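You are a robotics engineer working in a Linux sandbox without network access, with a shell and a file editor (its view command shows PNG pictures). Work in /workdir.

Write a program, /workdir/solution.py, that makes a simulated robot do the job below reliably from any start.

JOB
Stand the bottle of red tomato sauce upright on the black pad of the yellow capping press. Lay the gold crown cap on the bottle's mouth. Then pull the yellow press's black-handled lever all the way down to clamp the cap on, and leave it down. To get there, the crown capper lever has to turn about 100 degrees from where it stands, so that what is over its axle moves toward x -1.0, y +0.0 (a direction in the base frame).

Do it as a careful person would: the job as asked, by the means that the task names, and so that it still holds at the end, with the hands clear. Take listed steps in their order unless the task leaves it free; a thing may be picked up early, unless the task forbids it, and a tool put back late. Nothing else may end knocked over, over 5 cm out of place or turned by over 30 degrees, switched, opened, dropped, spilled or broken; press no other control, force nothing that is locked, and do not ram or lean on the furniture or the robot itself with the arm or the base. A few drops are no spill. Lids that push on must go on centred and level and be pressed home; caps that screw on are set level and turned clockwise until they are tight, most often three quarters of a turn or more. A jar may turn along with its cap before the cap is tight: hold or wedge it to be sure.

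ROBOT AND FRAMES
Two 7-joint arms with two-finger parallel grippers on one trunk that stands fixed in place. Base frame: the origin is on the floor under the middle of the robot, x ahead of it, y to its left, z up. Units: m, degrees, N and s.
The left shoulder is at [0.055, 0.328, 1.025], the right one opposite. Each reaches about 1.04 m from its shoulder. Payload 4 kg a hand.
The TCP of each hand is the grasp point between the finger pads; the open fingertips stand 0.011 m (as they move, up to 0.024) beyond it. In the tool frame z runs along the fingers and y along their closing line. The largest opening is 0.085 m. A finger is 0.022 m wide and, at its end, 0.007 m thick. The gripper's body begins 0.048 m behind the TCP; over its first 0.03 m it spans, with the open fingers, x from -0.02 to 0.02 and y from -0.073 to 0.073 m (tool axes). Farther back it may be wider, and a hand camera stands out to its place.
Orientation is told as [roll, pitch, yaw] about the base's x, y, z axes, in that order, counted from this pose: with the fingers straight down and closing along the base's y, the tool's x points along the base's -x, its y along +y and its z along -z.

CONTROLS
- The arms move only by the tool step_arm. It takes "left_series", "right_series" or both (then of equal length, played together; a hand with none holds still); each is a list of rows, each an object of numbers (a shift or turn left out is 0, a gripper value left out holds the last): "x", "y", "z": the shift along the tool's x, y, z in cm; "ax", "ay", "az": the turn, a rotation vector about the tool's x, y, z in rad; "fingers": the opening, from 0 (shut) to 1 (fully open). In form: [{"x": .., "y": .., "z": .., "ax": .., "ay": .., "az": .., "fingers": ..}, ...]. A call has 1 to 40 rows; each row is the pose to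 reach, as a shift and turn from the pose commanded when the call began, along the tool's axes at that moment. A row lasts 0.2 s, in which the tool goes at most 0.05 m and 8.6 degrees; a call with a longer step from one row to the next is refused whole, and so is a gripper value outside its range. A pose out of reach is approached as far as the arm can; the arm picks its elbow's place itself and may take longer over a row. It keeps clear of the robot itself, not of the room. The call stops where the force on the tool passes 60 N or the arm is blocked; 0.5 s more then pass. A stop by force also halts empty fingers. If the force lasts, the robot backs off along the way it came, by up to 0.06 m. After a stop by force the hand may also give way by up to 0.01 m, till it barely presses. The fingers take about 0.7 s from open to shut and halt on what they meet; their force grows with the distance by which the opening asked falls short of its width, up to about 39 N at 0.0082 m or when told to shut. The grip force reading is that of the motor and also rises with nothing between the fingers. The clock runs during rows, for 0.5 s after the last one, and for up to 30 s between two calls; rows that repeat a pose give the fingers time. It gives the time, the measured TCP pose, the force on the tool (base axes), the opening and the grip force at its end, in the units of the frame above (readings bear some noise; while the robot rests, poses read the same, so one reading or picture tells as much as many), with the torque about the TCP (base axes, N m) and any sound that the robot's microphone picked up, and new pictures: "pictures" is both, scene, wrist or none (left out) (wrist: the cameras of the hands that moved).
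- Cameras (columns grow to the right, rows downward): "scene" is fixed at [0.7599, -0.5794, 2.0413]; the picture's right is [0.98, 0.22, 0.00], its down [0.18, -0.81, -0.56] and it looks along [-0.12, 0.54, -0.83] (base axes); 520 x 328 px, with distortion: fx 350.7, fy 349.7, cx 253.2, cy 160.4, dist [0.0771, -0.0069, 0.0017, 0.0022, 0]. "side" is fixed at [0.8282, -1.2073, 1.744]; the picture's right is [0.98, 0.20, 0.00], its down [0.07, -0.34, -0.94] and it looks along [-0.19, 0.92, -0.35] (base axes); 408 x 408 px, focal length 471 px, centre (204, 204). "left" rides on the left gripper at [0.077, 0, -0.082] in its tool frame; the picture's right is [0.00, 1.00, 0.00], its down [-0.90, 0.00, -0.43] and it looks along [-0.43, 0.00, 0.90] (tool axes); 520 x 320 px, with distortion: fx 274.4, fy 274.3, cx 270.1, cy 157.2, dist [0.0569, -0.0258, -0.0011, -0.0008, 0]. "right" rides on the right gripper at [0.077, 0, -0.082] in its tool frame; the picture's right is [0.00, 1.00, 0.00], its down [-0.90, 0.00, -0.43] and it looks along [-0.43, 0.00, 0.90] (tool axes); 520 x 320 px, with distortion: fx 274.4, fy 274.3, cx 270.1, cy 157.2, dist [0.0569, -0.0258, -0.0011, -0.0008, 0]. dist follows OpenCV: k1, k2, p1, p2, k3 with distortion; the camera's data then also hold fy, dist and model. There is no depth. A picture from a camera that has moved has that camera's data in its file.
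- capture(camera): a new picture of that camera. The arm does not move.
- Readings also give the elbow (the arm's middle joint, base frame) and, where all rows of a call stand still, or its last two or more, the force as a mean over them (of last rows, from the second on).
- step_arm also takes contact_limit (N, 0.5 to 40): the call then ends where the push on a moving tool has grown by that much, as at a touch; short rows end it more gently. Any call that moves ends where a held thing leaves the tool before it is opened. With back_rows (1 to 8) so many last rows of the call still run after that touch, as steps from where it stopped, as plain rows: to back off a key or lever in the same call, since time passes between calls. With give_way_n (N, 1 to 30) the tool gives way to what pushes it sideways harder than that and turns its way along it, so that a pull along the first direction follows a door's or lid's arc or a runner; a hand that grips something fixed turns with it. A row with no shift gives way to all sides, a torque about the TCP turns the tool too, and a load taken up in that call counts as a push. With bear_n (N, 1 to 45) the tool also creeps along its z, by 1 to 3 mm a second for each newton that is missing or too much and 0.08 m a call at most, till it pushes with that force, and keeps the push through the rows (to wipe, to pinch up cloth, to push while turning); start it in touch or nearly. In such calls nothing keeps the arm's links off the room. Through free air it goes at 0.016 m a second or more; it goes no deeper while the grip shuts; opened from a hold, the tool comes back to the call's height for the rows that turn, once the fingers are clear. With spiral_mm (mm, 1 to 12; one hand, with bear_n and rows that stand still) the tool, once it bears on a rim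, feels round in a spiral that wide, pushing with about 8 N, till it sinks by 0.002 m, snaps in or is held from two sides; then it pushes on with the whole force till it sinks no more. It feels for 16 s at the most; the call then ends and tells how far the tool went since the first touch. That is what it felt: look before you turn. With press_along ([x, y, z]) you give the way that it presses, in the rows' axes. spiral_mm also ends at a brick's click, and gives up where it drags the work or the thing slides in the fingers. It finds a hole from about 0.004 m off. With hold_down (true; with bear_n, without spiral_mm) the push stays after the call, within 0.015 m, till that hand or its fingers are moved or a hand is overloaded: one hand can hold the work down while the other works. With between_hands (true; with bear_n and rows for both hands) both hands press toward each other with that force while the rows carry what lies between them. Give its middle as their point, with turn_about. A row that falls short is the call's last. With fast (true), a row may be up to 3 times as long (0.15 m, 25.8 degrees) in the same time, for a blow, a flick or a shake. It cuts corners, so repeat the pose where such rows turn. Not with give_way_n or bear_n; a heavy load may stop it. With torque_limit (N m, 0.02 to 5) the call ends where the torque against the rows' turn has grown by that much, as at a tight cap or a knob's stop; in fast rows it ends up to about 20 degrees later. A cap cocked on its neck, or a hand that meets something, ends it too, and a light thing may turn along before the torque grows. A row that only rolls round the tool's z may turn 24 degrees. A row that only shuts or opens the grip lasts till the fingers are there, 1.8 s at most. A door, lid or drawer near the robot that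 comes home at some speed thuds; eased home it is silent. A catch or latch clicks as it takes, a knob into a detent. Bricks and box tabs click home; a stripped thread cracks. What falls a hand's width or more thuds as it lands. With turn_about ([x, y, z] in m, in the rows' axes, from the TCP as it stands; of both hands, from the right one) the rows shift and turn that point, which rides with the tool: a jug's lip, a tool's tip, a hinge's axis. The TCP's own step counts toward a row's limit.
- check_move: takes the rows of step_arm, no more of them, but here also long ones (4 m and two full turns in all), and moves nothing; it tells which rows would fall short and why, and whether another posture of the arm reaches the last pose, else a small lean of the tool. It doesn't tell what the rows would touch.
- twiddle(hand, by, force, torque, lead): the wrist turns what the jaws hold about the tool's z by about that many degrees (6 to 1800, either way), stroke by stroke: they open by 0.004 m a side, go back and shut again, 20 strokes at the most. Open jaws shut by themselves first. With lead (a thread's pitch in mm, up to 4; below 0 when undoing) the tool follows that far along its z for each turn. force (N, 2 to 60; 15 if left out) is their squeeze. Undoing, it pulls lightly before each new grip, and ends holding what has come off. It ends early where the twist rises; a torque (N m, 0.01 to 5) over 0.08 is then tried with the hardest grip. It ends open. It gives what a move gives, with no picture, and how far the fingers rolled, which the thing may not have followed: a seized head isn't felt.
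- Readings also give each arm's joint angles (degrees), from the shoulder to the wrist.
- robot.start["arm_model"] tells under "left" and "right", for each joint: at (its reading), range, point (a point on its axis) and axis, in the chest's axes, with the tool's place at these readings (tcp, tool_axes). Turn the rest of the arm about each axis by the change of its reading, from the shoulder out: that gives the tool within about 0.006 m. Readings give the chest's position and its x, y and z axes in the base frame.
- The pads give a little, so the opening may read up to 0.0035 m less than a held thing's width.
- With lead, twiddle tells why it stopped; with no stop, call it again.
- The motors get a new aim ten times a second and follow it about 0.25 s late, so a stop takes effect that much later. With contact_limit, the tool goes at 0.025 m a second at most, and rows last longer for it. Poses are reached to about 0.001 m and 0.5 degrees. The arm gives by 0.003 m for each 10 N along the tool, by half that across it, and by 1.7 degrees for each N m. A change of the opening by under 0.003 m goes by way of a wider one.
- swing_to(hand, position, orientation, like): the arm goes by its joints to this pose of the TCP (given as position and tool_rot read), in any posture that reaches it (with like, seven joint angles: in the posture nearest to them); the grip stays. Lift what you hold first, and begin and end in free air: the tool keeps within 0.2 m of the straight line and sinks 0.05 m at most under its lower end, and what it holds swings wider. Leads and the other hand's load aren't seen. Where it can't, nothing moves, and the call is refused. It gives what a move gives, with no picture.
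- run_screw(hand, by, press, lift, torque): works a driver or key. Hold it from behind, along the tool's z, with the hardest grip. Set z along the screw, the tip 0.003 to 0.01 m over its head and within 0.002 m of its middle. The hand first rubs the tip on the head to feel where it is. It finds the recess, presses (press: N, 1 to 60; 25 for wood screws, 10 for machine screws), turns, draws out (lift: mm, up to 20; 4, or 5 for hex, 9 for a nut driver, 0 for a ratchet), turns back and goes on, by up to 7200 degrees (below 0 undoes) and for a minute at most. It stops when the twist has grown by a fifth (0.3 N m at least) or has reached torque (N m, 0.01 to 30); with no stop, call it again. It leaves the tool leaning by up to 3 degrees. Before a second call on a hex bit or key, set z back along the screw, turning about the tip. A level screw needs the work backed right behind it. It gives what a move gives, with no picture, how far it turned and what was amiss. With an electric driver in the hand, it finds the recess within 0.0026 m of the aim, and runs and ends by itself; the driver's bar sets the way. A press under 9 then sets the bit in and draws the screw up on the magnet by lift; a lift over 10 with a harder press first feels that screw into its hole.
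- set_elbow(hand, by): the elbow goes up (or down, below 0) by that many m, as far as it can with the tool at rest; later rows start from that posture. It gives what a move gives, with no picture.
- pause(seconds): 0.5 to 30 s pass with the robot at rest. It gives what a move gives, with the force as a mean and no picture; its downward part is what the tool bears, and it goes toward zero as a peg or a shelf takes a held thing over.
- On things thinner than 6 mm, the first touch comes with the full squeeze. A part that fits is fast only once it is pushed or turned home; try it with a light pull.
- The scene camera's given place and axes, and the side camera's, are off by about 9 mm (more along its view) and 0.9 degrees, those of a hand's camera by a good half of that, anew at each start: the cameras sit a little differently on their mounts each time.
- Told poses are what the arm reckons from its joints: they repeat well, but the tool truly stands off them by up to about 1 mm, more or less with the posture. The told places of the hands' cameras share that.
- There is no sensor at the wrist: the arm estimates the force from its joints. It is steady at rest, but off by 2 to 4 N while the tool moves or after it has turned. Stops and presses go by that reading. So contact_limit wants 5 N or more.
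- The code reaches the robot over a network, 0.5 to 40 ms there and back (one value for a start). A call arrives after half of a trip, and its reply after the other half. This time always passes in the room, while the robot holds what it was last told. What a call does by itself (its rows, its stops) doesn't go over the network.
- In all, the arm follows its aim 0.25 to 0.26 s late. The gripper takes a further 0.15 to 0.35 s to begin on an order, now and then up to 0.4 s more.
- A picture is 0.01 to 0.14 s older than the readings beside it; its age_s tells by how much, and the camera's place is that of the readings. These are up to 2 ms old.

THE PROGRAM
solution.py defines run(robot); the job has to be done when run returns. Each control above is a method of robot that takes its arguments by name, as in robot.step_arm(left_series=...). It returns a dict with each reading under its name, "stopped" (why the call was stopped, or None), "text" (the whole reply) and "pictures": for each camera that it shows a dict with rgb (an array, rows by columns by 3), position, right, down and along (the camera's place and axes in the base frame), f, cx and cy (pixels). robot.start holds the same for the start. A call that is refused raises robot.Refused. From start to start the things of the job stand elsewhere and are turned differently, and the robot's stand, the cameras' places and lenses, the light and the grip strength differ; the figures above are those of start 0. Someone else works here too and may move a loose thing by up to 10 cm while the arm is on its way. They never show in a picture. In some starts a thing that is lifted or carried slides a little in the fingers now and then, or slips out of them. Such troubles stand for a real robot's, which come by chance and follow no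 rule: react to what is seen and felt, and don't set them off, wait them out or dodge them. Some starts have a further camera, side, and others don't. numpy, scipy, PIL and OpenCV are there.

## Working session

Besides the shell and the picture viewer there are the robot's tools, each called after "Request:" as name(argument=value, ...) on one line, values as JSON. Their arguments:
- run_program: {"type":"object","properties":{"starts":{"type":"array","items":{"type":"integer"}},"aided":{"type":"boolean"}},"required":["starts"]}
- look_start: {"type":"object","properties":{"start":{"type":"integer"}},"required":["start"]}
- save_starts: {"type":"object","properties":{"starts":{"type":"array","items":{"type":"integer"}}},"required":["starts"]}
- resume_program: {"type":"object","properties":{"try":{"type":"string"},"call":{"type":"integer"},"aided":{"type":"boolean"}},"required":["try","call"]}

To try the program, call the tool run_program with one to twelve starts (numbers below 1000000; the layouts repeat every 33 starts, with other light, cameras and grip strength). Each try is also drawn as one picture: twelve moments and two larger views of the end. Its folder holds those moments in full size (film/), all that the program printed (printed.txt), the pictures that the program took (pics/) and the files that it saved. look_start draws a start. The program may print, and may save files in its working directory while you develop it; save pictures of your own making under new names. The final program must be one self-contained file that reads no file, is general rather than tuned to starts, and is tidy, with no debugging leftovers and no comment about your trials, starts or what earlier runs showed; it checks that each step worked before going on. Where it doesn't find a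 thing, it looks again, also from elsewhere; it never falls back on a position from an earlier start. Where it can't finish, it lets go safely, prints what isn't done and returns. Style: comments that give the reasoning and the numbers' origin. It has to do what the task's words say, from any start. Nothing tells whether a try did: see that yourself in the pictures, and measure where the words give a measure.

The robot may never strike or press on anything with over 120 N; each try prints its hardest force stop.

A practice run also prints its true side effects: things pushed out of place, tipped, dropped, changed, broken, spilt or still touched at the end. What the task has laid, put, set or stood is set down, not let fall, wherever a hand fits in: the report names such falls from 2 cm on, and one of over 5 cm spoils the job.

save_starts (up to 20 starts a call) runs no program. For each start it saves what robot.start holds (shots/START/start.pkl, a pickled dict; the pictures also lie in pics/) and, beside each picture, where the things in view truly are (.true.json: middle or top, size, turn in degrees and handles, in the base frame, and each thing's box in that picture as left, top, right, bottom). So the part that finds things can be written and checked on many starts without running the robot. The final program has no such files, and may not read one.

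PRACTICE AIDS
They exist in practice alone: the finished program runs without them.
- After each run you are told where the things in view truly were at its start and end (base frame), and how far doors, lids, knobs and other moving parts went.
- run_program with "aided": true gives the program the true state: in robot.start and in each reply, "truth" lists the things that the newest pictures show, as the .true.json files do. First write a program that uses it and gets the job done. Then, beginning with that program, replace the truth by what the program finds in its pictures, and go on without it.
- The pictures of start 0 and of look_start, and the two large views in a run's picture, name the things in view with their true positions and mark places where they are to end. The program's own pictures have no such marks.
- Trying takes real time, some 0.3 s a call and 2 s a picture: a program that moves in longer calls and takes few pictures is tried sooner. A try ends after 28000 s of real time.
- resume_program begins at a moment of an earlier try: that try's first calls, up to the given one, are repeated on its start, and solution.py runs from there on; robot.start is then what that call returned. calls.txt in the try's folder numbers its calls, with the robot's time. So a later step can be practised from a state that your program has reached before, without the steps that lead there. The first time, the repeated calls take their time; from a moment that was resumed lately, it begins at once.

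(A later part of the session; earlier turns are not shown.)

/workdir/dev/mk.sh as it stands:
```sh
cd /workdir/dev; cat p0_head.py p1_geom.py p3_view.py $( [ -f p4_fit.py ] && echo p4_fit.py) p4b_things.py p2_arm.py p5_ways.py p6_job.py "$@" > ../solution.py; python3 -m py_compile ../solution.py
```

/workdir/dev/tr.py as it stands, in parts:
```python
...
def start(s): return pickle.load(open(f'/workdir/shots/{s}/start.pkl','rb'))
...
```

```bash
cd /workdir/dev; cat dev_log.py dev_run.py dev_resume.py; cat p3_view.py
```

```text
# ---- development logging
import pickle,time,traceback,sys
np.set_printoptions(precision=4,suppress=True,linewidth=170)
class Logged:
    def __init__(s,robot):
        s.r=robot;s.start=robot.start;s.Refused=robot.Refused;s.truth={t['name']:t for t in robot.start.get('truth',[])};s.pics=[];s.job=None;s.t=0;s.n=0;s.fresh={}
    def __getattr__(s,name):
        f=getattr(s.r,name)
        def g(**k):
            st=[fr.name for fr in traceback.extract_stack()[:-1]];tag='/'.join(n for n in st if n not in('run','_run_module_as_main','_run_code','w','rf','gr','<module>','main','play','go','g','<lambda>','<genexpr>'))
            s.n+=1
            try: r=f(**k)
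            except s.Refused as e:
                print('   REFUSED',name,tag,str(e)[:200]);raise
            s.t=r.get('time_s',s.t)
            if r.get('stopped'): (det if 'as much as was asked' in r['stopped'] else lambda *a:(print(*a),det(*a)))('   STOP #%d t=%.0f'%(s.n,s.t),tag,r['stopped'][:110],[r[a+'_contact_force'] for a in('left','right') if a+'_series' in k])
            snd=[l for l in r.get('text','').split('\n') if 'sound' in l.lower() or 'heard' in l.lower()]
            if snd: det('   SOUND #%d'%s.n,tag,snd)
            if name=='capture':
                s.fresh={t['name']:t for t in r.get('truth',[])};s.truth.update(s.fresh)
                arm=[a for a in s.job.arms if a.name==k['camera']]
                s.pics.append(dict(tag=tag,n=s.n,cam=k['camera'],pic=r['pictures'][k['camera']],truth=dict(s.fresh),pose=arm[0].pose if arm else None,q=arm[0].q if arm else None,width=arm[0].width if arm else None,mount=arm[0].mount if arm else None,bench=tuple(s.job.bench.pose_xy) if s.job.bench else None))
            return r
        return g
    def dump(s):
        pickle.dump(dict(start=s.start,pics=s.pics),open('pics.pkl','wb'))

# ---- dev: vision-only run that logs errors against truth
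import io
DET=open('detail.txt','w')
def det(*a): print(*a,file=DET,flush=True)
def TBench():
    q=LOG.truth.get('capper bottle stand');return q and Bench(q['top'][0],q['top'][1],q['yaw']+90)
def terr(name,place,dz):
    t=LOG.fresh.get(name);B=TBench()
    if t is None or B is None: return 'notruth'
    p=B.to_bench(t['centre'])-dz*UP
    return ('true %s tilt %s'%((p*1e3).round(0),t.get('tilt')))+('' if place is None else ' err %s'%((place-p)*1e3).round(1))
def wrapm(cls,name,show):
    f=getattr(cls,name)
    def w(self,*a,**k):
        t=time.process_time();r=f(self,*a,**k)
        det('#%d t=%.0f %s %s (%.1fs)'%(LOG.n,LOG.t,name,show(self,r,*a),time.process_time()-t));return r
    setattr(cls,name,w)
def wrapf(name,show):
    f=globals()[name]
    def w(*a,**k):
        r=f(*a,**k);det('      ',name,show(r,*a));return r
    globals()[name]=w
wrapf('fit_bottle',lambda r,*a:'%.2f'%r[0]);wrapf('fit_cap',lambda r,*a:'%.2f %s %s'%(r[0],(r[1]*1e3).round(1),'F' if a[3] else ''));wrapf('spot_bottle',lambda r,*a:'%.2f %s'%(r[0],(r[1]*1e3).round(0)))
wrapf('cap_spots',lambda r,*a:' '.join('%.2f%s'%(m,(p[:2]*1e3).round(0)) for m,p in r));wrapf('press_edges',lambda r,*a:None if r is None else len(r))
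wrapm(Job,'measure_bottle',lambda s,r,*a:'%s %s'%(None if r is None else (r*1e3).round(1),terr('sauce bottle',r,0.11)))
wrapm(Job,'measure_cap',lambda s,r,*a:'%s %s %s'%(None if r is None else (r*1e3).round(1),'FLIP' if s.flipped else '',terr('crown cap',r,0.003)))
wrapm(Job,'search_bottle',lambda s,r:terr('sauce bottle',s.bottle,0.11))
_cal=Job.calibrate
def cal(s,a):
    n=len(a.sightings),LOG.n;r=_cal(s,a)
    if n[1]!=LOG.n: det('#%d t=%.0f calibrate %s %s %s n=%d wine %s'%(LOG.n,LOG.t,a.name,r,TBench() and ((s.bench.pose_xy-TBench().pose_xy)*(1e3,1e3,1)).round(1),len(a.sightings),(s.wine[0][[0,1,3,4]]*1e3).round()))
    return r
Job.calibrate=cal
wrapm(Job,'begin_work',lambda s,r,*a:r and (r[0].name,int(r[1])))
for n in('carry_bottle','slide_cap','turn_cap_over','put_cap_on','right_cap','pull_lever','press_lever','rise','look_at'):
    if n!='rise': wrapm(Job,n,lambda s,r,*a:'')
wrapm(Job,'approach',lambda s,r,*a:None if r is None else (r*1e3).round(1))
wrapm(Job,'carry_cap',lambda s,r,*a:'%s w=%.4f'%(r,a[0].width))
_an=Push.angle
def an(s,pose):
    a=_an(s,pose)
    if a>96: det('   pressed to %.1f'%a)
    return a
Push.angle=an
_rf=Arm.rest_force
def rf(self):
    f=_rf(self);det('       force',f,self.width);return f
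Arm.rest_force=rf
_gr=Arm.grip
def gr(self,o):
    _gr(self,o)
    if o==0: det('       grip',self.width)
Arm.grip=gr
_run=run;_Job=Job
class Job(_Job):
    def __init__(s,r): LOG.job=s;super().__init__(r)
def run(robot):
    global LOG
    LOG=Logged(robot)
    try: _run(LOG);print('calls',LOG.n,'cpu %.0f'%time.process_time())
    except Exception: print(traceback.format_exc()[-700:])
    finally: LOG.dump()
_pl=Arm.play
def pl(self,poses,*a,**k):
    ok=_pl(self,poses,*a,**k)
    if not ok and not self.stopped: print('   MISS #%d'%LOG.n,'short' if self.short else '',((self.pose[0]-poses[-1][0])*1e3).round(),[fr.name for fr in traceback.extract_stack()[-4:-1]])
    return ok
Arm.play=pl
wrapf('finger_edges',lambda r,*a:r and len(r[1]))
wrapf('find_bottle',lambda r,*a:'%s %s'%(None if r is None else (r*1e3).round(1),terr('sauce bottle',r,0.11)))
wrapf('fit_press',lambda r,*a:np.degrees(r[2]).round(2) if r[2].any() else '')

_run2=run
def run(robot):
    S=robot.start
    if 'arm_model' not in S: S['arm_model']=pickle.load(open('/workdir/shots/22/start.pkl','rb'))['arm_model'];print('model added')
    if 'scene' not in (S.get('pictures') or {}):
        r=robot.capture(camera='scene');S['pictures']=dict(r['pictures']);S['truth']=r.get('truth',[])
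    _run2(robot)


# ------------------------------------------------------------------ pictures
# Least matches that count as a find.  Each lies between what the thing itself scores in
# poor light and the best that anything else in the room does.
PRESS_SURE, BOTTLE_SURE, BOTTLE_FITS, CAP_SURE = 0.55, 0.55, 0.33, 0.45


def ramp(value, zero, one):
    return np.clip((value - zero) / (one - zero), 0.0, 1.0)


class View:
    """One picture with its camera.  `mount` corrects the camera's told place: a shift
    and a rotation vector, both in the camera's own axes."""

    def __init__(self, picture, mount=None):
        self.picture, self.rgb = picture, picture["rgb"].astype(np.float32)
        self.told_position = np.array(picture["position"], float)
        axes = np.array([picture["right"], picture["down"], picture["along"]], float).T
        self.told_axes = Rotation.from_matrix(axes).as_matrix()
        self.focal = np.array([picture["f"], picture.get("fy", picture["f"])], float)
        self.centre = np.array([picture["cx"], picture["cy"]], float)
        self.dist = np.array(picture.get("dist", np.zeros(5)), float)
        self.sway = np.zeros((6, 7))       # what a radian of each joint adds to that correction
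        self.place(np.zeros(6) if mount is None else mount)

        # Wood, tiles, steel and shadows have G close to (R + B) / 2 in any light.  The
        # excess of G, as a share of the brightness, is about +0.2 on yellow paint and
        # gold, -0.18 on the sauce and -0.42 on red paint.
        r, g, b = cv2.split(cv2.GaussianBlur(self.rgb, (0, 0), 0.6))
        self.bright = np.maximum(np.maximum(r, g), b)
        tint = (g - (r + b) / 2) / (self.bright + 8)
        self.tint = tint - np.median(tint[np.abs(tint) < 0.1])       # less the colour cast
        self.warmth = (r - g) / (self.bright + 8)
        self.yellow = ramp(self.tint, 0.05, 0.12) * ramp(self.warmth, 0.02, 0.1)
        self.red = ramp(self.tint, -0.2, -0.3)
        self.dark = ramp(self.bright, 85, 55) * (1 - self.red)       # pads read 25 to 60
        self.paint = self.yellow * (1 - self.dark)
        self.sauce = (ramp(self.tint, -0.05, -0.10) * (r > b)        # not the blue tiles
                      * (1 - cv2.dilate(self.red, np.ones((3, 3)))))

    def place(self, mount):
        self.position = self.told_position + self.told_axes @ mount[:3]
        self.axes = self.told_axes @ turn(mount[3:])

    def flat(self, points):
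        """Where points fall on a plane 1 m ahead of the camera."""
        c = (points - self.position) @ self.axes
        depth = np.maximum(c[..., 2:], 1e-3)
        return np.clip(c[..., :2] / depth, -1.6, 1.6)    # the lens model holds no farther out

    def project(self, points):
        flat = self.flat(points)
        x, y = flat[..., 0], flat[..., 1]
        k1, k2, p1, p2, k3 = self.dist
        r2 = x * x + y * y
        near = np.minimum(r2, 1.6)
        gain = 1 + near * (k1 + near * (k2 + near * k3))
        bent = np.stack([x * gain + 2 * p1 * x * y + p2 * (r2 + 2 * x * x),
                         y * gain + p1 * (r2 + 2 * y * y) + 2 * p2 * x * y], -1)
        return bent * self.focal + self.centre

    def shows(self, pixels, border=1):
        size = np.array(self.rgb.shape[1::-1])
        return ((pixels >= border) & (pixels <= size - 1 - border)).all(-1)

    def read(self, layer, pixels):
        """Values of a layer at fractional pixels, of any shape."""
        spots = pixels.reshape(-1, 2).astype(np.float32)
        count = len(spots)
        spots = np.resize(spots, (count // 1024 + 1, 1024, 2))     # remap wants a picture
        values = cv2.remap(layer, spots, None, cv2.INTER_LINEAR, borderMode=cv2.BORDER_REPLICATE)
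        return values.reshape(-1, *layer.shape[2:])[:count].reshape(pixels.shape[:-1] + layer.shape[2:])

    def share(self, layer, points, unseen=0.0):
        """Mean of a layer over the last axis of points; `unseen` counts outside the picture."""
        pixels = self.project(points)
        return np.where(self.shows(pixels), self.read(layer, pixels), unseen).mean(-1)


def hand_view(picture, pose, mount):
    """A hand's picture, with the camera's place reckoned from this pose of the TCP."""
    (p, R), ahead = pose, turn([0.0, -np.radians(CAMERA_LEAN), 0.0])
    return View(dict(picture, position=p + R @ CAMERA_AT, right=R[:, 1], down=-R @ ahead[:, 0],
                     along=R @ ahead[:, 2]), mount)


def lattice(xs, ys, zs):
    return np.stack(np.meshgrid(xs, ys, zs, indexing="ij"), -1).reshape(-1, 3)


def ring(radius, z, count=48, x=0.0, y=0.0):
    a = np.arange(count) * 2 * np.pi / count
    return np.stack([x + radius * np.cos(a), y + radius * np.sin(a), np.full(count, z)], 1)


def peaks(score, apart, count):
    """Indices of the highest local maxima of a grid of scores."""
    tops = np.argwhere(score == ndimage.maximum_filter(score, apart))
    return tops[np.argsort(-score[tuple(tops.T)])[:count]]


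# ------------------------------------------------------------------ the press
def press_match(view, poses):
    """How well the colours fit the press and the corker at poses (x, y, yaw); 1 at best."""
    plate = np.vstack([ring(0.045, PAD_TOP, 10), ring(0.06, PAD_TOP, 14),
                       lattice((-0.04, 0.065), (-0.058, 0.058), PAD_TOP)])
    pad = np.vstack([ring(0.012, PAD_TOP, 4), ring(0.026, PAD_TOP, 8)])
    around = np.vstack([lattice(np.linspace(-0.07, 0.1, 5), (-0.085, 0.085), 0.0),
                        lattice((-0.092, 0.122), np.linspace(-0.06, 0.06, 4), 0.0)])
    column = lattice(COLUMN_X, 0.0, np.linspace(0.04, 0.34, 10))
    head = lattice((-0.005, 0.035, 0.075), (-0.008, 0.008), (0.38, 0.405))
    beside = np.array([0.0, CORKER_Y, 0.0])
    groups = [(view.paint, plate, 3), (view.dark, pad, 2), (1 - view.yellow, around, 1),
              (view.yellow, column, 2), (view.yellow, head, 1), (view.red, plate + beside, 1.5),
              (view.dark, pad + beside, 0.5), (view.red, column * (1, 1, 1.5) + beside, 1.5)]
    turns = Rotation.from_euler("z", poses[:, 2:], degrees=True).as_matrix()
    origins = np.c_[poses[:, :2], np.full(len(poses), BENCH_Z)]
    total = sum(weight * view.share(layer, points @ turns.swapaxes(1, 2) + origins[:, None], 0.3)
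                for layer, points, weight in groups)
    return total / sum(weight for _, _, weight in groups)


def polish_press(view, pose):
    """Climb from a pose (x, y, yaw) to the best match nearby: (match, pose)."""
    for size in (1.0, 1.0, 0.5, 0.25):
        steps = size * np.arange(-2, 3)
        poses = pose + lattice(0.006 * steps, 0.006 * steps, 2.5 * steps)
        match = press_match(view, poses)
        pose = poses[match >= match.max() - 0.002].mean(0)
    return match.max(), pose


def spot_press(view):
    """Search all that the arms could reach for a dark disc on yellow, then try every
    turn of the press about the best spots: (match, pose)."""
    cell = 0.005
    xs, ys = np.arange(-0.6, 1.4, cell), np.arange(-1.4, 1.4, cell)
    pixels = view.project(lattice(xs, ys, BENCH_Z + PAD_TOP)).reshape(len(xs), len(ys), 2)
    radius = np.hypot(*np.mgrid[-13:14, -13:14]) * cell
    found = 1.0
    for layer, mask in ((view.paint, (radius > 0.04) & (radius < 0.064)),
                        (view.dark, radius < 0.028)):
        rectified = view.read(layer, pixels) * view.shows(pixels)
        found = found * (0.1 + cv2.filter2D(rectified, -1, (mask / mask.sum()).astype(np.float32)))
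    poses = np.vstack([lattice(xs[i] + np.array([-0.012, 0, 0.012]),
                               ys[j] + np.array([-0.012, 0, 0.012]), np.arange(-180, 180, 6))
                       for i, j in peaks(found, 9, 12)])
    return polish_press(view, poses[np.argmax(press_match(view, poses))])
```

```bash
cd /workdir/dev; sh mk.sh dev_log.py dev_run.py
```

```text
(no output)
```

Request:
run_program(starts=[1026,1033], aided=true)

```text
start 1026: the program ran to its end; ended at 309 s after 185 calls; force stops 0; side effects: none; picture: runs/045_start1026/film.png
truly, at the start (base frame, m): sauce bottle middle [0.898, -0.204, 0.97], turned -88.0 degrees; capper bottle stand top [0.736, -0.04, 0.87], turned -90.0 degrees; crown cap middle [0.887, 0.147, 0.863], turned 157.0 degrees; first sauce bottle mouth top [0.898, -0.204, 1.08], turned -88.0 degrees; crown capper lever middle [0.79, -0.084, 1.407], turned to 0.0 degrees (shut 0.0, open 105.0); brass weight middle [0.686, -0.5, 0.891], turned -90.0 degrees
truly, at the end (base frame, m): sauce bottle middle [0.736, -0.039, 0.98], turned -88.0 degrees; capper bottle stand top [0.736, -0.04, 0.87], turned -90.0 degrees; crown cap middle [-29.15, 37.85, -99.997], turned 124.0 degrees; first sauce bottle mouth top [0.736, -0.039, 1.09], turned -88.0 degrees; crown capper lever middle [0.599, -0.084, 1.247], turned to 103.2 degrees (shut 0.0, open 105.0); brass weight middle [0.686, -0.5, 0.891], turned -90.0 degrees
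truly, parts that move: crown capper lever turns from 0 (shut) to 105 (open) degrees: 0 at the start, 0 to 103.3 on the way, 103.2 at the end; crown capper ram slides from 0 (shut) to 88 (open) mm: 0 at the start, 0 to 86.5 on the way, 86.5 at the end; bottle corker ram slides from 0 (shut) to 100 (open) mm: 0 at the start, 0 to 0 on the way, 0 at the end; bottling bench cap drawer slides from 0 (shut) to 234 (open) mm: 0 at the start, 0 to 0 on the way, 0 at the end; bottling bench cork drawer slides from 0 (shut) to 234 (open) mm: 0 at the start, 0 to 0 on the way, 0 at the end; left balance pan slides from 0 (shut) to 20 (open) mm: 0 at the start, 0 to 0 on the way, 0 at the end; bottle corker lever turns from 0 (shut) to 105 (open) degrees: 0 at the start, 0 to 0 on the way, 0 at the end
calls 185 cpu 21

start 1033: the program ran to its end; ended at 313 s after 190 calls; force stops 0; side effects: none; picture: runs/045_start1033/film.png
truly, at the start (base frame, m): sauce bottle middle [0.898, -0.237, 0.97], turned -32.0 degrees; capper bottle stand top [0.736, 0.16, 0.87], turned -90.0 degrees; crown cap middle [0.642, 0.232, 0.863], turned -5.0 degrees; first sauce bottle mouth top [0.898, -0.237, 1.08], turned -32.0 degrees; crown capper lever middle [0.79, 0.116, 1.407], turned to 0.0 degrees (shut 0.0, open 105.0); brass weight middle [0.686, -0.3, 0.891], turned -90.0 degrees; brass weight middle [0.686, -0.37, 0.883], turned -90.0 degrees; brass weight middle [0.686, -0.425, 0.878], turned -90.0 degrees; crown capper ram middle [0.736, 0.16, 1.243], slid to 0.0 (shut 0.0, open 0.088); brass weight middle [0.686, -0.47, 0.874], turned -90.0 degrees; brass weight middle [0.686, -0.51, 0.871], turned -90.0 degrees
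truly, at the end (base frame, m): sauce bottle middle [0.736, 0.159, 0.98], turned 43.0 degrees; capper bottle stand top [0.736, 0.16, 0.87], turned -90.0 degrees; crown cap middle [-29.15, 38.05, -99.997], turned -10.0 degrees; first sauce bottle mouth top [0.736, 0.159, 1.09], turned 43.0 degrees; crown capper lever middle [0.599, 0.116, 1.247], turned to 103.2 degrees (shut 0.0, open 105.0); brass weight middle [0.686, -0.3, 0.891], turned -90.0 degrees; crown capper ram middle [0.736, 0.16, 1.156], slid to 0.0865 (shut 0.0, open 0.088); brass weight middle [0.686, -0.425, 0.878], turned -90.0 degrees; brass weight middle [0.686, -0.47, 0.874], turned -90.0 degrees; brass weight middle [0.636, -0.55, 0.868], turned -90.0 degrees; brass weight middle [0.686, -0.51, 0.871], turned -90.0 degrees
truly, parts that move: crown capper lever turns from 0 (shut) to 105 (open) degrees: 0 at the start, 0 to 103.3 on the way, 103.2 at the end; crown capper ram slides from 0 (shut) to 88 (open) mm: 0 at the start, 0 to 86.5 on the way, 86.5 at the end; bottle corker ram slides from 0 (shut) to 100 (open) mm: 0 at the start, 0 to 0 on the way, 0 at the end; bottling bench cap drawer slides from 0 (shut) to 234 (open) mm: 0 at the start, 0 to 0 on the way, 0 at the end; bottle corker lever turns from 0 (shut) to 105 (open) degrees: 0 at the start, 0 to 0 on the way, 0 at the end; left balance pan slides from 0 (shut) to 20 (open) mm: 0 at the start, 0 to 0 on the way, 0 at the end; bottling bench label drawer slides from 0 (shut) to 234 (open) mm: 0 at the start, 0 to 0 on the way, 0 at the end; balance beam turns from 0 (shut) to 8 (open) degrees: 0 at the start, 0 to 0 on the way, 0 at the end
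   REFUSED swing_to pull_lever/begin_work/begin/swing/swing it found no way there; nothing moved
calls 190 cpu 14
```

```bash
cd /workdir; cat > solution.py <<'E'
def run(robot):
    print(robot.start.get("text"))
E
cat runs/038_start1026/printed.txt; ls runs/038_start1026/pics | grep png | tr '\n' ' '; cat runs/038_start1026/calls.txt | tail -45 | tr '\n' ';'
```

```text
000_left.png 000_right.png 000_scene.png 000_side.png 006_right.png 009_right.png 015_right.png 020_right.png 021_scene.png 022_side.png 026_right.png 029_right.png 033_right.png 038_right.png 043_right.png 049_right.png 057_right.png 062_right.png 064_right.png 100_right.png 104_right.png 106_right.png 122_right.png 123_scene.png 124_side.png 128_right.png 143_left.png 146_left.png 151_left.png 158_left.png 163_left.png 171_left.png 191_left.png 193_left.png 203_left.png 207_scene.png 208_side.png 211_left.png 216_left.png 220_scene.png 221_side.png 224_left.png 228_left.png 230_left.png 238_left.png 244_left.png 213 333.2 s step_arm;214 336.3 s swing_to;215 339.3 s swing_to;216 342.1 s swing_to;217 344.2 s swing_to;218 346.0 s swing_to;219 348.0 s swing_to;220 350.4 s swing_to;221 352.7 s swing_to;222 355.0 s swing_to;223 357.4 s swing_to;224 359.2 s swing_to;225 360.9 s swing_to;226 363.3 s swing_to;227 370.1 s swing_to;228 372.2 s swing_to;229 374.1 s swing_to;230 377.6 s swing_to;231 381.2 s swing_to;232 381.9 s step_arm;233 383.4 s step_arm;234 385.1 s step_arm;235 389.2 s step_arm;236 391.4 s step_arm;237 392.9 s step_arm;238 397.0 s step_arm;239 398.9 s step_arm;240 400.4 s step_arm;241 401.9 s step_arm;242 404.0 s step_arm;243 407.1 s swing_to;244 409.4 s swing_to;245 411.8 s swing_to;246 414.0 s swing_to;247 414.7 s step_arm;248 415.6 s step_arm;249 420.5 s step_arm;250 426.3 s step_arm;251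 427.8 s step_arm;252 430.7 s swing_to;253 433.4 s swing_to;254 436.1 s swing_to;255 437.7 s swing_to;256 439.4 s swing_to;257 441.0 s swing_to;
```

View /workdir/runs/038_start1026/film.png

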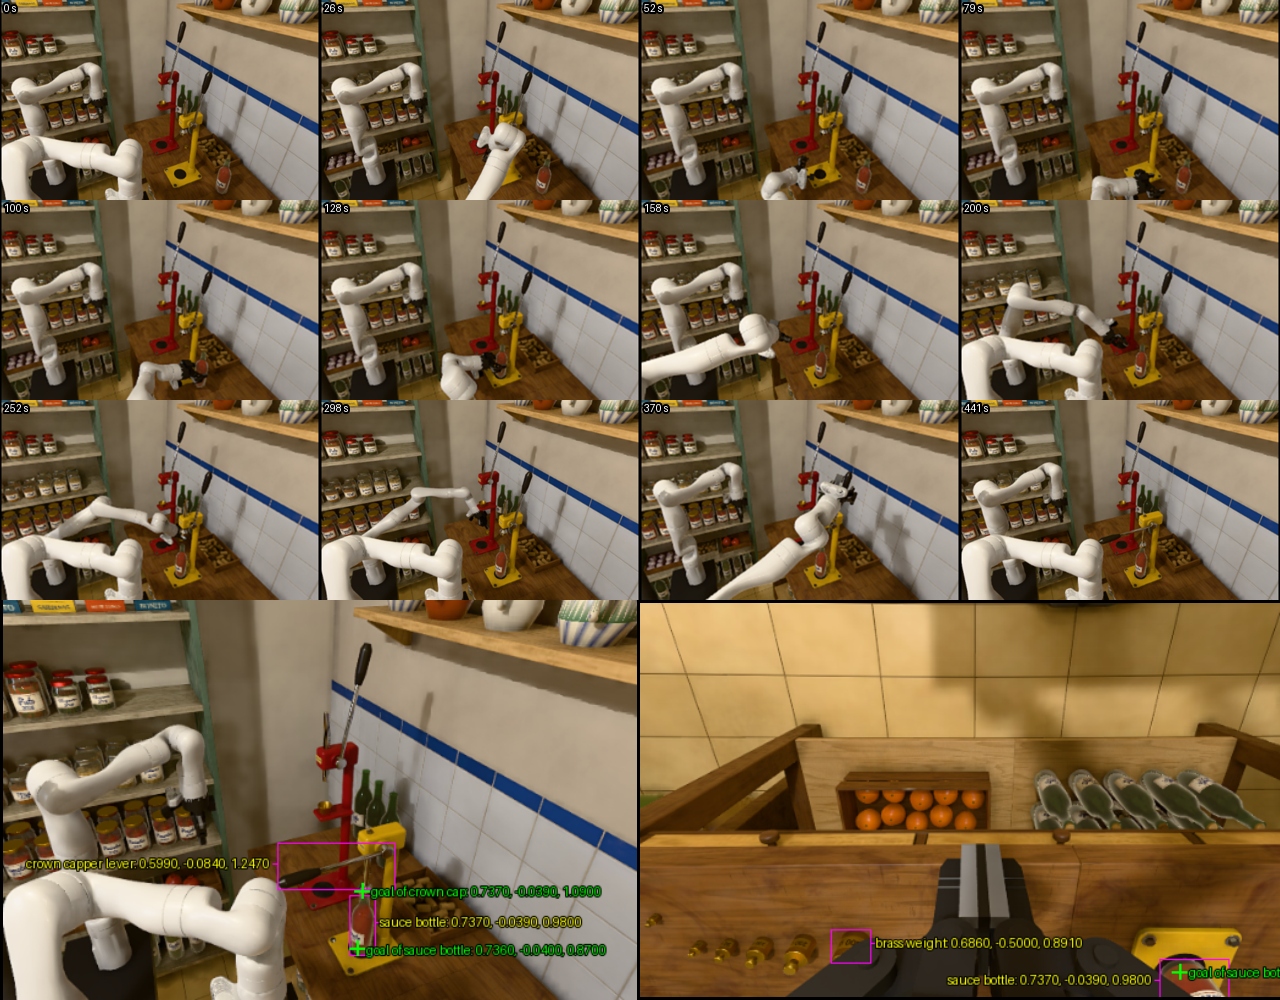

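Request:
resume_program(try="038_start1026", call=166)

```text
start 1026: the program ran to its end; ended at 255 s after 0 calls; force stops 0; side effects: none; picture: runs/046_start1026/film.png
truly, at the start (base frame, m): sauce bottle middle [0.898, -0.204, 0.97], turned -88.0 degrees; capper bottle stand top [0.736, -0.04, 0.87], turned -90.0 degrees; crown cap middle [0.887, 0.147, 0.863], turned 157.0 degrees; first sauce bottle mouth top [0.898, -0.204, 1.08], turned -88.0 degrees; crown capper lever middle [0.79, -0.084, 1.407], turned to 0.0 degrees (shut 0.0, open 105.0); brass weight middle [0.686, -0.5, 0.891], turned -90.0 degrees
truly, at the end (base frame, m): sauce bottle middle [0.737, -0.039, 0.98], turned -89.0 degrees; capper bottle stand top [0.736, -0.04, 0.87], turned -90.0 degrees; crown cap middle [0.883, 0.212, 0.863], turned 158.0 degrees; first sauce bottle mouth top [0.737, -0.039, 1.09], turned -89.0 degrees; crown capper lever middle [0.79, -0.084, 1.407], turned to 0.0 degrees (shut 0.0, open 105.0); cork middle [0.962, 0.124, 0.88], turned 105.0 degrees; cork middle [0.969, 0.089, 0.88], turned 63.0 degrees; cork middle [0.967, 0.058, 0.88], turned 69.0 degrees; cork middle [0.952, 0.014, 0.88], turned -178.0 degrees; cork middle [1.013, 0.126, 0.88], turned 93.0 degrees; cork middle [1.024, 0.092, 0.88], turned 105.0 degrees; cork middle [0.993, 0.012, 0.88], turned -113.0 degrees; cork middle [1.021, 0.059, 0.88], turned 116.0 degrees; new wine bottle middle [1.018, 0.27, 1.01], turned -90.0 degrees; wooden tray middle [1.016, 0.02, 0.885], turned -90.0 degrees; cork middle [1.032, 0.019, 0.88], turned 176.0 degrees
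truly, parts that move: crown capper lever turns from 0 (shut) to 105 (open) degrees: 0 at the start, 0 to 0 on the way, 0 at the end; crown capper ram slides from 0 (shut) to 88 (open) mm: 0 at the start, 0 to 0 on the way, 0 at the end; bottle corker ram slides from 0 (shut) to 100 (open) mm: 0 at the start, 0 to 0 on the way, 0 at the end; bottling bench cap drawer slides from 0 (shut) to 234 (open) mm: 0 at the start, 0 to 0 on the way, 0 at the end; bottling bench cork drawer slides from 0 (shut) to 234 (open) mm: 0 at the start, 0 to 0 on the way, 0 at the end; bottle corker lever turns from 0 (shut) to 105 (open) degrees: 0 at the start, 0 to 0 on the way, 0 at the end
time_s: 255.1
left_position: [0.8411, 0.1311, 0.9841]
left_tool_rot: [0.2, -45.0, 19.7]
left_contact_force: [1.7, -0.2, 0.8]
left_mean force: [1.5, 0.14, 0.77]
left_moment: [0.23, 0.11, 0.11]
left_grip_width: 0.0
left_finger_force: 17.3
left_joint angles: [19.9, 53.3, -14.2, 51.9, -124.7, -53.2, -71.1]
left_elbow: [0.378, 0.2209, 1.278]
right_position: [0.3737, -0.3359, 1.1297]
right_tool_rot: [0.0, -0.3, 0.2]
right_contact_force: [3.9, -1.7, -0.6]
right_mean force: [3.88, -1.75, -0.77]
right_moment: [0.26, 0.36, -0.08]
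right_grip_width: 0.0851
right_finger_force: 0.2
right_joint angles: [-109.9, -22.9, -75.1, 90.0, -22.3, 95.5, -146.1]
right_elbow: [0.1078, -0.1671, 1.4101]
left joints allow a turn about the tool's z of: [250.0, -120.0]
chest position: [0.0001, -0.0001, 1.0247]
chest axes: [[1.0, 0.0, 0.0], [0.0, 1.0, 0.0], [0.0, 0.0, 1.0]]
```

Request:
resume_program(try="038_start1026", call=174)

```text
start 1026: the program ran to its end; ended at 272 s after 0 calls; force stops 0; side effects: chapa17 is still touched; picture: runs/047_start1026/film.png
truly, at the start (base frame, m): sauce bottle middle [0.898, -0.204, 0.97], turned -88.0 degrees; capper bottle stand top [0.736, -0.04, 0.87], turned -90.0 degrees; crown cap middle [0.887, 0.147, 0.863], turned 157.0 degrees; first sauce bottle mouth top [0.898, -0.204, 1.08], turned -88.0 degrees; crown capper lever middle [0.79, -0.084, 1.407], turned to 0.0 degrees (shut 0.0, open 105.0); brass weight middle [0.686, -0.5, 0.891], turned -90.0 degrees
truly, at the end (base frame, m): sauce bottle middle [0.737, -0.039, 0.98], turned -89.0 degrees; capper bottle stand top [0.736, -0.04, 0.87], turned -90.0 degrees; crown cap middle [0.871, 0.277, 0.863], turned 157.0 degrees; first sauce bottle mouth top [0.737, -0.039, 1.09], turned -89.0 degrees; crown capper lever middle [0.79, -0.084, 1.407], turned to 0.0 degrees (shut 0.0, open 105.0); new wine bottle middle [1.018, 0.27, 1.01], turned -90.0 degrees; cork middle [0.962, 0.124, 0.88], turned 105.0 degrees; new wine bottle middle [1.018, 0.365, 1.01], turned -90.0 degrees; bottling bench cork drawer middle [0.711, 0.24, 0.752], slid to 0.0 (shut 0.0, open 0.234); cork middle [1.013, 0.126, 0.88], turned 93.0 degrees; cork middle [0.969, 0.089, 0.88], turned 63.0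 degrees; new wine bottle middle [1.018, 0.46, 1.01], turned -90.0 degrees; cork middle [0.967, 0.058, 0.88], turned 69.0 degrees; cork middle [1.024, 0.092, 0.88], turned 105.0 degrees; cork middle [1.068, 0.115, 0.88], turned 90.0 degrees; cork middle [1.021, 0.059, 0.88], turned 116.0 degrees
truly, parts that move: crown capper lever turns from 0 (shut) to 105 (open) degrees: 0 at the start, 0 to 0 on the way, 0 at the end; crown capper ram slides from 0 (shut) to 88 (open) mm: 0 at the start, 0 to 0 on the way, 0 at the end; bottle corker ram slides from 0 (shut) to 100 (open) mm: 0 at the start, 0 to 0 on the way, 0 at the end; bottle corker lever turns from 0 (shut) to 105 (open) degrees: 0 at the start, 0 to 0 on the way, 0 at the end; bottling bench cork drawer slides from 0 (shut) to 234 (open) mm: 0 at the start, 0 to 0 on the way, 0 at the end
time_s: 272.1
left_position: [0.8646, 0.287, 0.8857]
left_tool_rot: [-45.8, -0.2, 31.8]
left_contact_force: [2.5, -2.2, 7.9]
left_moment: [-0.1, 0.16, -0.12]
left_grip_width: 0.0
left_finger_force: 17.0
left_joint angles: [-24.2, 83.6, -85.5, 30.8, -135.0, -66.1, -30.9]
left_elbow: [0.4358, 0.5121, 1.0779]
right_position: [0.3733, -0.3361, 1.1296]
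right_tool_rot: [0.0, -0.3, 0.2]
right_contact_force: [3.0, -1.7, -1.3]
right_moment: [0.3, 0.27, -0.15]
right_grip_width: 0.0851
right_finger_force: 0.0
right_joint angles: [-109.9, -22.9, -75.0, 90.0, -22.4, 95.5, -146.1]
right_elbow: [0.1081, -0.167, 1.41]
left joints allow a turn about the tool's z of: [210.0, -150.0]
chest position: [-0.0001, -0.0002, 1.0247]
chest axes: [[1.0, 0.0, 0.0003], [0.0, 1.0, 0.0001], [-0.0003, -0.0001, 1.0]]
```

Request:
resume_program(try="038_start1026", call=186)

```text
start 1026: the program ran to its end; ended at 297 s after 0 calls; force stops 0; side effects: chapa17 is still touched; picture: runs/048_start1026/film.png
truly, at the start (base frame, m): sauce bottle middle [0.898, -0.204, 0.97], turned -88.0 degrees; capper bottle stand top [0.736, -0.04, 0.87], turned -90.0 degrees; crown cap middle [0.887, 0.147, 0.863], turned 157.0 degrees; first sauce bottle mouth top [0.898, -0.204, 1.08], turned -88.0 degrees; crown capper lever middle [0.79, -0.084, 1.407], turned to 0.0 degrees (shut 0.0, open 105.0); brass weight middle [0.686, -0.5, 0.891], turned -90.0 degrees
truly, at the end (base frame, m): sauce bottle middle [0.737, -0.039, 0.98], turned -89.0 degrees; capper bottle stand top [0.736, -0.04, 0.87], turned -90.0 degrees; crown cap middle [0.839, 0.335, 0.863], turned 157.0 degrees; first sauce bottle mouth top [0.737, -0.039, 1.09], turned -89.0 degrees; crown capper lever middle [0.79, -0.084, 1.407], turned to 0.0 degrees (shut 0.0, open 105.0); new wine bottle middle [1.018, 0.365, 1.01], turned -90.0 degrees; bottling bench cork drawer middle [0.711, 0.24, 0.752], slid to 0.0 (shut 0.0, open 0.234); new wine bottle middle [1.018, 0.27, 1.01], turned -90.0 degrees; new wine bottle middle [1.018, 0.46,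 1.01], turned -90.0 degrees; cork middle [0.962, 0.124, 0.88], turned 105.0 degrees; cork middle [1.013, 0.126, 0.88], turned 93.0 degrees; cork middle [0.969, 0.089, 0.88], turned 63.0 degrees; cork middle [0.967, 0.058, 0.88], turned 69.0 degrees; cork middle [1.024, 0.092, 0.88], turned 105.0 degrees; cork middle [1.068, 0.115, 0.88], turned 90.0 degrees; cork middle [1.021, 0.059, 0.88], turned 116.0 degrees
truly, parts that move: crown capper lever turns from 0 (shut) to 105 (open) degrees: 0 at the start, 0 to 0 on the way, 0 at the end; bottling bench cork drawer slides from 0 (shut) to 234 (open) mm: 0 at the start, 0 to 0 on the way, 0 at the end
time_s: 296.9
left_position: [0.8323, 0.3408, 0.8915]
left_tool_rot: [0.1, -33.7, -42.1]
left_contact_force: [1.5, -1.2, 6.2]
left_moment: [0.14, 0.3, 0.09]
left_grip_width: 0.0
left_finger_force: 11.5
left_joint angles: [-29.4, 71.0, -65.7, 48.4, -138.5, -56.7, 34.6]
left_elbow: [0.3998, 0.5331, 1.1669]
right_position: [0.3734, -0.3361, 1.1296]
right_tool_rot: [0.0, -0.3, 0.2]
right_contact_force: [3.6, -1.2, -3.0]
right_moment: [0.22, 0.3, -0.16]
right_grip_width: 0.0851
right_finger_force: 0.0
right_joint angles: [-109.9, -22.9, -75.0, 90.0, -22.4, 95.5, -146.1]
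right_elbow: [0.1081, -0.167, 1.41]
left joints allow a turn about the tool's z of: [150.0, -220.0]
chest position: [-0.0, -0.0002, 1.0247]
chest axes: [[1.0, 0.0, 0.0001], [0.0, 1.0, 0.0001], [-0.0001, -0.0001, 1.0]]
```

Request:
resume_program(try="038_start1026", call=165)

```text
start 1026: the program ran to its end; ended at 252 s after 0 calls; force stops 0; side effects: none; picture: runs/049_start1026/film.png
truly, at the start (base frame, m): sauce bottle middle [0.898, -0.204, 0.97], turned -88.0 degrees; capper bottle stand top [0.736, -0.04, 0.87], turned -90.0 degrees; crown cap middle [0.887, 0.147, 0.863], turned 157.0 degrees; first sauce bottle mouth top [0.898, -0.204, 1.08], turned -88.0 degrees; crown capper lever middle [0.79, -0.084, 1.407], turned to 0.0 degrees (shut 0.0, open 105.0); brass weight middle [0.686, -0.5, 0.891], turned -90.0 degrees
truly, at the end (base frame, m): sauce bottle middle [0.737, -0.039, 0.98], turned -89.0 degrees; capper bottle stand top [0.736, -0.04, 0.87], turned -90.0 degrees; crown cap middle [0.883, 0.212, 0.863], turned 158.0 degrees; first sauce bottle mouth top [0.737, -0.039, 1.09], turned -89.0 degrees; crown capper lever middle [0.79, -0.084, 1.407], turned to 0.0 degrees (shut 0.0, open 105.0); cork middle [0.962, 0.124, 0.88], turned 105.0 degrees; cork middle [0.969, 0.089, 0.88], turned 63.0 degrees; cork middle [0.967, 0.058, 0.88], turned 69.0 degrees; cork middle [0.952, 0.014, 0.88], turned -178.0 degrees; cork middle [1.013, 0.126, 0.88], turned 93.0 degrees; cork middle [1.024, 0.092, 0.88], turned 105.0 degrees; cork middle [0.993, 0.012, 0.88], turned -113.0 degrees; cork middle [1.021, 0.059, 0.88], turned 116.0 degrees; new wine bottle middle [1.018, 0.27, 1.01], turned -90.0 degrees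; wooden tray middle [1.016, 0.02, 0.885], turned -90.0 degrees; cork middle [1.032, 0.019, 0.88], turned 176.0 degrees
truly, parts that move: crown capper lever turns from 0 (shut) to 105 (open) degrees: 0 at the start, 0 to 0 on the way, 0 at the end; crown capper ram slides from 0 (shut) to 88 (open) mm: 0 at the start, 0 to 0 on the way, 0 at the end; bottle corker ram slides from 0 (shut) to 100 (open) mm: 0 at the start, 0 to 0 on the way, 0 at the end; bottling bench cap drawer slides from 0 (shut) to 234 (open) mm: 0 at the start, 0 to 0 on the way, 0 at the end; bottling bench cork drawer slides from 0 (shut) to 234 (open) mm: 0 at the start, 0 to 0 on the way, 0 at the end; bottle corker lever turns from 0 (shut) to 105 (open) degrees: 0 at the start, 0 to 0 on the way, 0 at the end
time_s: 251.6
left_position: [0.8412, 0.1313, 0.9841]
left_tool_rot: [0.2, -45.0, 19.8]
left_contact_force: [0.6, 1.0, 0.1]
left_moment: [0.12, 0.0, -0.08]
left_grip_width: 0.0445
left_finger_force: 0.1
left_joint angles: [19.9, 53.3, -14.2, 51.9, -124.7, -53.2, -71.1]
left_elbow: [0.3778, 0.2211, 1.2779]
right_position: [0.3736, -0.336, 1.1296]
right_tool_rot: [0.0, -0.3, 0.2]
right_contact_force: [4.0, -1.7, -1.2]
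right_moment: [0.25, 0.36, -0.09]
right_grip_width: 0.0851
right_finger_force: 0.0
right_joint angles: [-109.9, -22.9, -75.1, 90.0, -22.3, 95.5, -146.1]
right_elbow: [0.1081, -0.167, 1.41]
left joints allow a turn about the tool's z of: [250.0, -120.0]
chest position: [0.0001, -0.0001, 1.0247]
chest axes: [[1.0, 0.0, 0.0], [0.0, 1.0, 0.0], [0.0, 0.0, 1.0]]
```

```bash
cd /workdir; cat mont.py; ls runs/038_start1026/pics/ | sed -n 1,200p | grep -E '^(1[5-9]|2)' | tr '\n' ' '
```

```text
import sys,cv2,numpy as np
def mont(files,out,cols,scale=1.0,labels=None):
    ims=[]
    for i,f in enumerate(files):
        im=cv2.imread(f) if isinstance(f,str) else f
        if im is None: continue
        im=cv2.resize(im,None,fx=scale,fy=scale,interpolation=cv2.INTER_CUBIC if scale>1 else cv2.INTER_AREA)
        lab=labels[i] if labels else (f[-34:] if isinstance(f,str) else '')
        cv2.putText(im,str(lab),(3,14),0,0.45,(0,255,255),1)
        ims.append(im)
    H=max(i.shape[0] for i in ims);W=max(i.shape[1] for i in ims)
    rows=(len(ims)+cols-1)//cols
    o=np.zeros((rows*H,cols*W,3),np.uint8)
    for k,i in enumerate(ims):
        o[k//cols*H:k//cols*H+i.shape[0],k%cols*W:k%cols*W+i.shape[1]]=i
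    cv2.imwrite(out,o)
if __name__=='__main__':
    mont(sys.argv[4:],sys.argv[1],int(sys.argv[2]),float(sys.argv[3]))
151_left.json 151_left.png 158_left.json 158_left.png 163_left.json 163_left.png 171_left.json 171_left.png 191_left.json 191_left.png 193_left.json 193_left.png 203_left.json 203_left.png 207_scene.json 207_scene.png 208_side.json 208_side.png 211_left.json 211_left.png 216_left.json 216_left.png 220_scene.json 220_scene.png 221_side.json 221_side.png 224_left.json 224_left.png 228_left.json 228_left.png 230_left.json 230_left.png 238_left.json 238_left.png 244_left.json 244_left.png 
```

Request:
resume_program(try="038_start1026", call=257)

```text
start 1026: the program ran to its end; ended at 459 s after 0 calls; force stops 1, the hardest at 86 N; side effects: none; picture: runs/050_start1026/film.png
truly, at the start (base frame, m): sauce bottle middle [0.898, -0.204, 0.97], turned -88.0 degrees; capper bottle stand top [0.736, -0.04, 0.87], turned -90.0 degrees; crown cap middle [0.887, 0.147, 0.863], turned 157.0 degrees; first sauce bottle mouth top [0.898, -0.204, 1.08], turned -88.0 degrees; crown capper lever middle [0.79, -0.084, 1.407], turned to 0.0 degrees (shut 0.0, open 105.0); brass weight middle [0.686, -0.5, 0.891], turned -90.0 degrees
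truly, at the end (base frame, m): sauce bottle middle [0.737, -0.039, 0.98], turned -89.0 degrees; capper bottle stand top [0.736, -0.04, 0.87], turned -90.0 degrees; crown cap middle [0.737, -0.04, 1.093], turned 122.0 degrees; first sauce bottle mouth top [0.737, -0.039, 1.09], turned -89.0 degrees; crown capper lever middle [0.708, -0.084, 1.402], turned to 30.0 degrees (shut 0.0, open 105.0); brass weight middle [0.686, -0.5, 0.891], turned -90.0 degrees
truly, parts that move: crown capper lever turns from 0 (shut) to 105 (open) degrees: 0 at the start, 0 to 84.4 on the way, 30 at the end; bottling bench cork drawer slides from 0 (shut) to 234 (open) mm: 0 at the start, 0 to 0 on the way, 0 at the end; bottling bench cap drawer slides from 0 (shut) to 234 (open) mm: 0 at the start, 0 to 0 on the way, 0 at the end; crown capper ram slides from 0 (shut) to 88 (open) mm: 0 at the start, 0 to 70.7 on the way, 25.1 at the end; bottle corker ram slides from 0 (shut) to 100 (open) mm: 0 at the start, 0 to 0 on the way, 0 at the end; bottle corker lever turns from 0 (shut) to 105 (open) degrees: 0 at the start, 0 to 0 on the way, 0 at the end; left balance pan slides from 0 (shut) to 20 (open) mm: 0 at the start, 0 to 0 on the way, 0 at the end; balance beam turns from 0 (shut) to 8 (open) degrees: 0 at the start, 0 to 0 on the way, 0 at the end
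time_s: 458.8
left_position: [0.3735, 0.3346, 1.1296]
left_tool_rot: [-0.2, 0.1, -0.1]
left_contact_force: [-0.9, 1.4, 1.2]
left_moment: [0.03, 0.07, 0.0]
left_grip_width: 0.0445
left_finger_force: 0.1
left_joint angles: [-107.8, -17.2, -81.0, 89.7, -17.1, 93.1, -153.7]
left_elbow: [0.089, 0.2031, 1.4248]
right_position: [0.3735, -0.3359, 1.1285]
right_tool_rot: [0.1, -0.1, 0.1]
right_contact_force: [1.1, -2.8, 1.4]
right_moment: [0.44, 0.1, -0.09]
right_grip_width: 0.0
right_finger_force: 0.0
right_joint angles: [-110.5, -23.3, -75.1, 90.1, -22.7, 95.7, -145.6]
right_elbow: [0.1109, -0.1649, 1.4088]
chest position: [-0.0, -0.0001, 1.0247]
chest axes: [[1.0, 0.0, 0.0001], [0.0, 1.0, 0.0], [-0.0001, 0.0, 1.0]]
stops so far: 1, the hardest at 86 N
```

Request:
resume_program(try="038_start1026", call=227)

```text
start 1026: the program ran to its end; ended at 370 s after 0 calls; force stops 0; side effects: none; picture: runs/051_start1026/film.png
truly, at the start (base frame, m): sauce bottle middle [0.898, -0.204, 0.97], turned -88.0 degrees; capper bottle stand top [0.736, -0.04, 0.87], turned -90.0 degrees; crown cap middle [0.887, 0.147, 0.863], turned 157.0 degrees; first sauce bottle mouth top [0.898, -0.204, 1.08], turned -88.0 degrees; crown capper lever middle [0.79, -0.084, 1.407], turned to 0.0 degrees (shut 0.0, open 105.0); brass weight middle [0.686, -0.5, 0.891], turned -90.0 degrees
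truly, at the end (base frame, m): sauce bottle middle [0.737, -0.039, 0.98], turned -89.0 degrees; capper bottle stand top [0.736, -0.04, 0.87], turned -90.0 degrees; crown cap middle [0.737, -0.04, 1.093], turned 122.0 degrees; first sauce bottle mouth top [0.737, -0.039, 1.09], turned -89.0 degrees; crown capper lever middle [0.79, -0.084, 1.407], turned to 0.0 degrees (shut 0.0, open 105.0); crown capper ram middle [0.736, -0.04, 1.243], slid to 0.0 (shut 0.0, open 0.088); bottle corker lever middle [0.795, 0.176, 1.551], turned to 0.0 degrees (shut 0.0, open 105.0); bottle corker ram middle [0.736, 0.22, 1.398], slid to 0.0 (shut 0.0, open 0.1); painted jug middle [1.029, -0.212, 1.795], turned -148.0 degrees; enamel jug middle [1.035, -0.018, 1.795], turned -152.0 degrees
truly, parts that move: crown capper lever turns from 0 (shut) to 105 (open) degrees: 0 at the start, 0 to 0 on the way, 0 at the end; bottling bench cork drawer slides from 0 (shut) to 234 (open) mm: 0 at the start, 0 to 0 on the way, 0 at the end; bottling bench cap drawer slides from 0 (shut) to 234 (open) mm: 0 at the start, 0 to 0 on the way, 0 at the end; crown capper ram slides from 0 (shut) to 88 (open) mm: 0 at the start, 0 to 0 on the way, 0 at the end; bottle corker ram slides from 0 (shut) to 100 (open) mm: 0 at the start, 0 to 0 on the way, 0 at the end; bottle corker lever turns from 0 (shut) to 105 (open) degrees: 0 at the start, 0 to 0 on the way, 0 at the end
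time_s: 369.9
left_position: [0.3736, 0.3346, 1.1296]
left_tool_rot: [-0.2, 0.1, -0.1]
left_contact_force: [1.8, 0.5, -0.7]
left_moment: [0.23, 0.3, 0.0]
left_grip_width: 0.0445
left_finger_force: 0.1
left_joint angles: [-107.7, -17.1, -81.1, 89.7, -17.1, 93.0, -153.8]
left_elbow: [0.089, 0.2031, 1.4248]
right_position: [0.7413, -0.139, 1.4921]
right_tool_rot: [-88.6, 82.3, 131.5]
right_contact_force: [3.7, -4.2, 6.1]
right_moment: [-0.91, 0.54, 0.64]
right_grip_width: 0.0704
right_finger_force: 0.1
right_joint angles: [-31.4, 28.6, -61.5, 56.3, -26.7, 27.5, 41.9]
right_elbow: [0.2231, -0.4399, 1.3971]
chest position: [0.0001, -0.0001, 1.0247]
chest axes: [[1.0, 0.0, 0.0], [0.0, 1.0, 0.0], [0.0, 0.0, 1.0]]
```

Request:
resume_program(try="038_start1026", call=231)

```text
start 1026: the program ran to its end; ended at 381 s after 0 calls; force stops 0; side effects: none; picture: runs/052_start1026/film.png
truly, at the start (base frame, m): sauce bottle middle [0.898, -0.204, 0.97], turned -88.0 degrees; capper bottle stand top [0.736, -0.04, 0.87], turned -90.0 degrees; crown cap middle [0.887, 0.147, 0.863], turned 157.0 degrees; first sauce bottle mouth top [0.898, -0.204, 1.08], turned -88.0 degrees; crown capper lever middle [0.79, -0.084, 1.407], turned to 0.0 degrees (shut 0.0, open 105.0); brass weight middle [0.686, -0.5, 0.891], turned -90.0 degrees
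truly, at the end (base frame, m): sauce bottle middle [0.737, -0.039, 0.98], turned -89.0 degrees; capper bottle stand top [0.736, -0.04, 0.87], turned -90.0 degrees; crown cap middle [0.737, -0.04, 1.093], turned 122.0 degrees; first sauce bottle mouth top [0.737, -0.039, 1.09], turned -89.0 degrees; crown capper lever middle [0.79, -0.084, 1.407], turned to 0.0 degrees (shut 0.0, open 105.0); crown capper ram middle [0.736, -0.04, 1.243], slid to 0.0 (shut 0.0, open 0.088); bottle corker lever middle [0.795, 0.176, 1.551], turned to 0.0 degrees (shut 0.0, open 105.0); bottle corker ram middle [0.736, 0.22, 1.398], slid to 0.0 (shut 0.0, open 0.1); painted jug middle [1.029, -0.212, 1.795], turned -148.0 degrees
truly, parts that move: crown capper lever turns from 0 (shut) to 105 (open) degrees: 0 at the start, 0 to 0 on the way, 0 at the end; crown capper ram slides from 0 (shut) to 88 (open) mm: 0 at the start, 0 to 0 on the way, 0 at the end; bottle corker lever turns from 0 (shut) to 105 (open) degrees: 0 at the start, 0 to 0 on the way, 0 at the end; bottle corker ram slides from 0 (shut) to 100 (open) mm: 0 at the start, 0 to 0 on the way, 0 at the end; left balance pan slides from 0 (shut) to 20 (open) mm: 0 at the start, 0 to 0 on the way, 0 at the end; balance beam turns from 0 (shut) to 8 (open) degrees: 0 at the start, 0 to 0 on the way, 0 at the end
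time_s: 381.2
left_position: [0.3736, 0.3346, 1.1296]
left_tool_rot: [-0.2, 0.1, -0.1]
left_contact_force: [1.4, 1.4, 0.8]
left_moment: [0.0, 0.23, 0.01]
left_grip_width: 0.0445
left_finger_force: 0.1
left_joint angles: [-107.8, -17.1, -81.1, 89.7, -17.1, 93.0, -153.7]
left_elbow: [0.089, 0.2031, 1.4248]
right_position: [0.7443, -0.1355, 1.4629]
right_tool_rot: [157.9, -68.7, -116.7]
right_contact_force: [-2.2, -3.0, -1.0]
right_moment: [-0.05, 0.04, 0.0]
right_grip_width: 0.0704
right_finger_force: 0.1
right_joint angles: [-37.6, 55.7, -101.3, 78.1, -7.4, -9.3, -120.8]
right_elbow: [0.3251, -0.5499, 1.2671]
chest position: [0.0001, -0.0001, 1.0247]
chest axes: [[1.0, 0.0, 0.0], [0.0, 1.0, 0.0], [0.0, 0.0, 1.0]]
```

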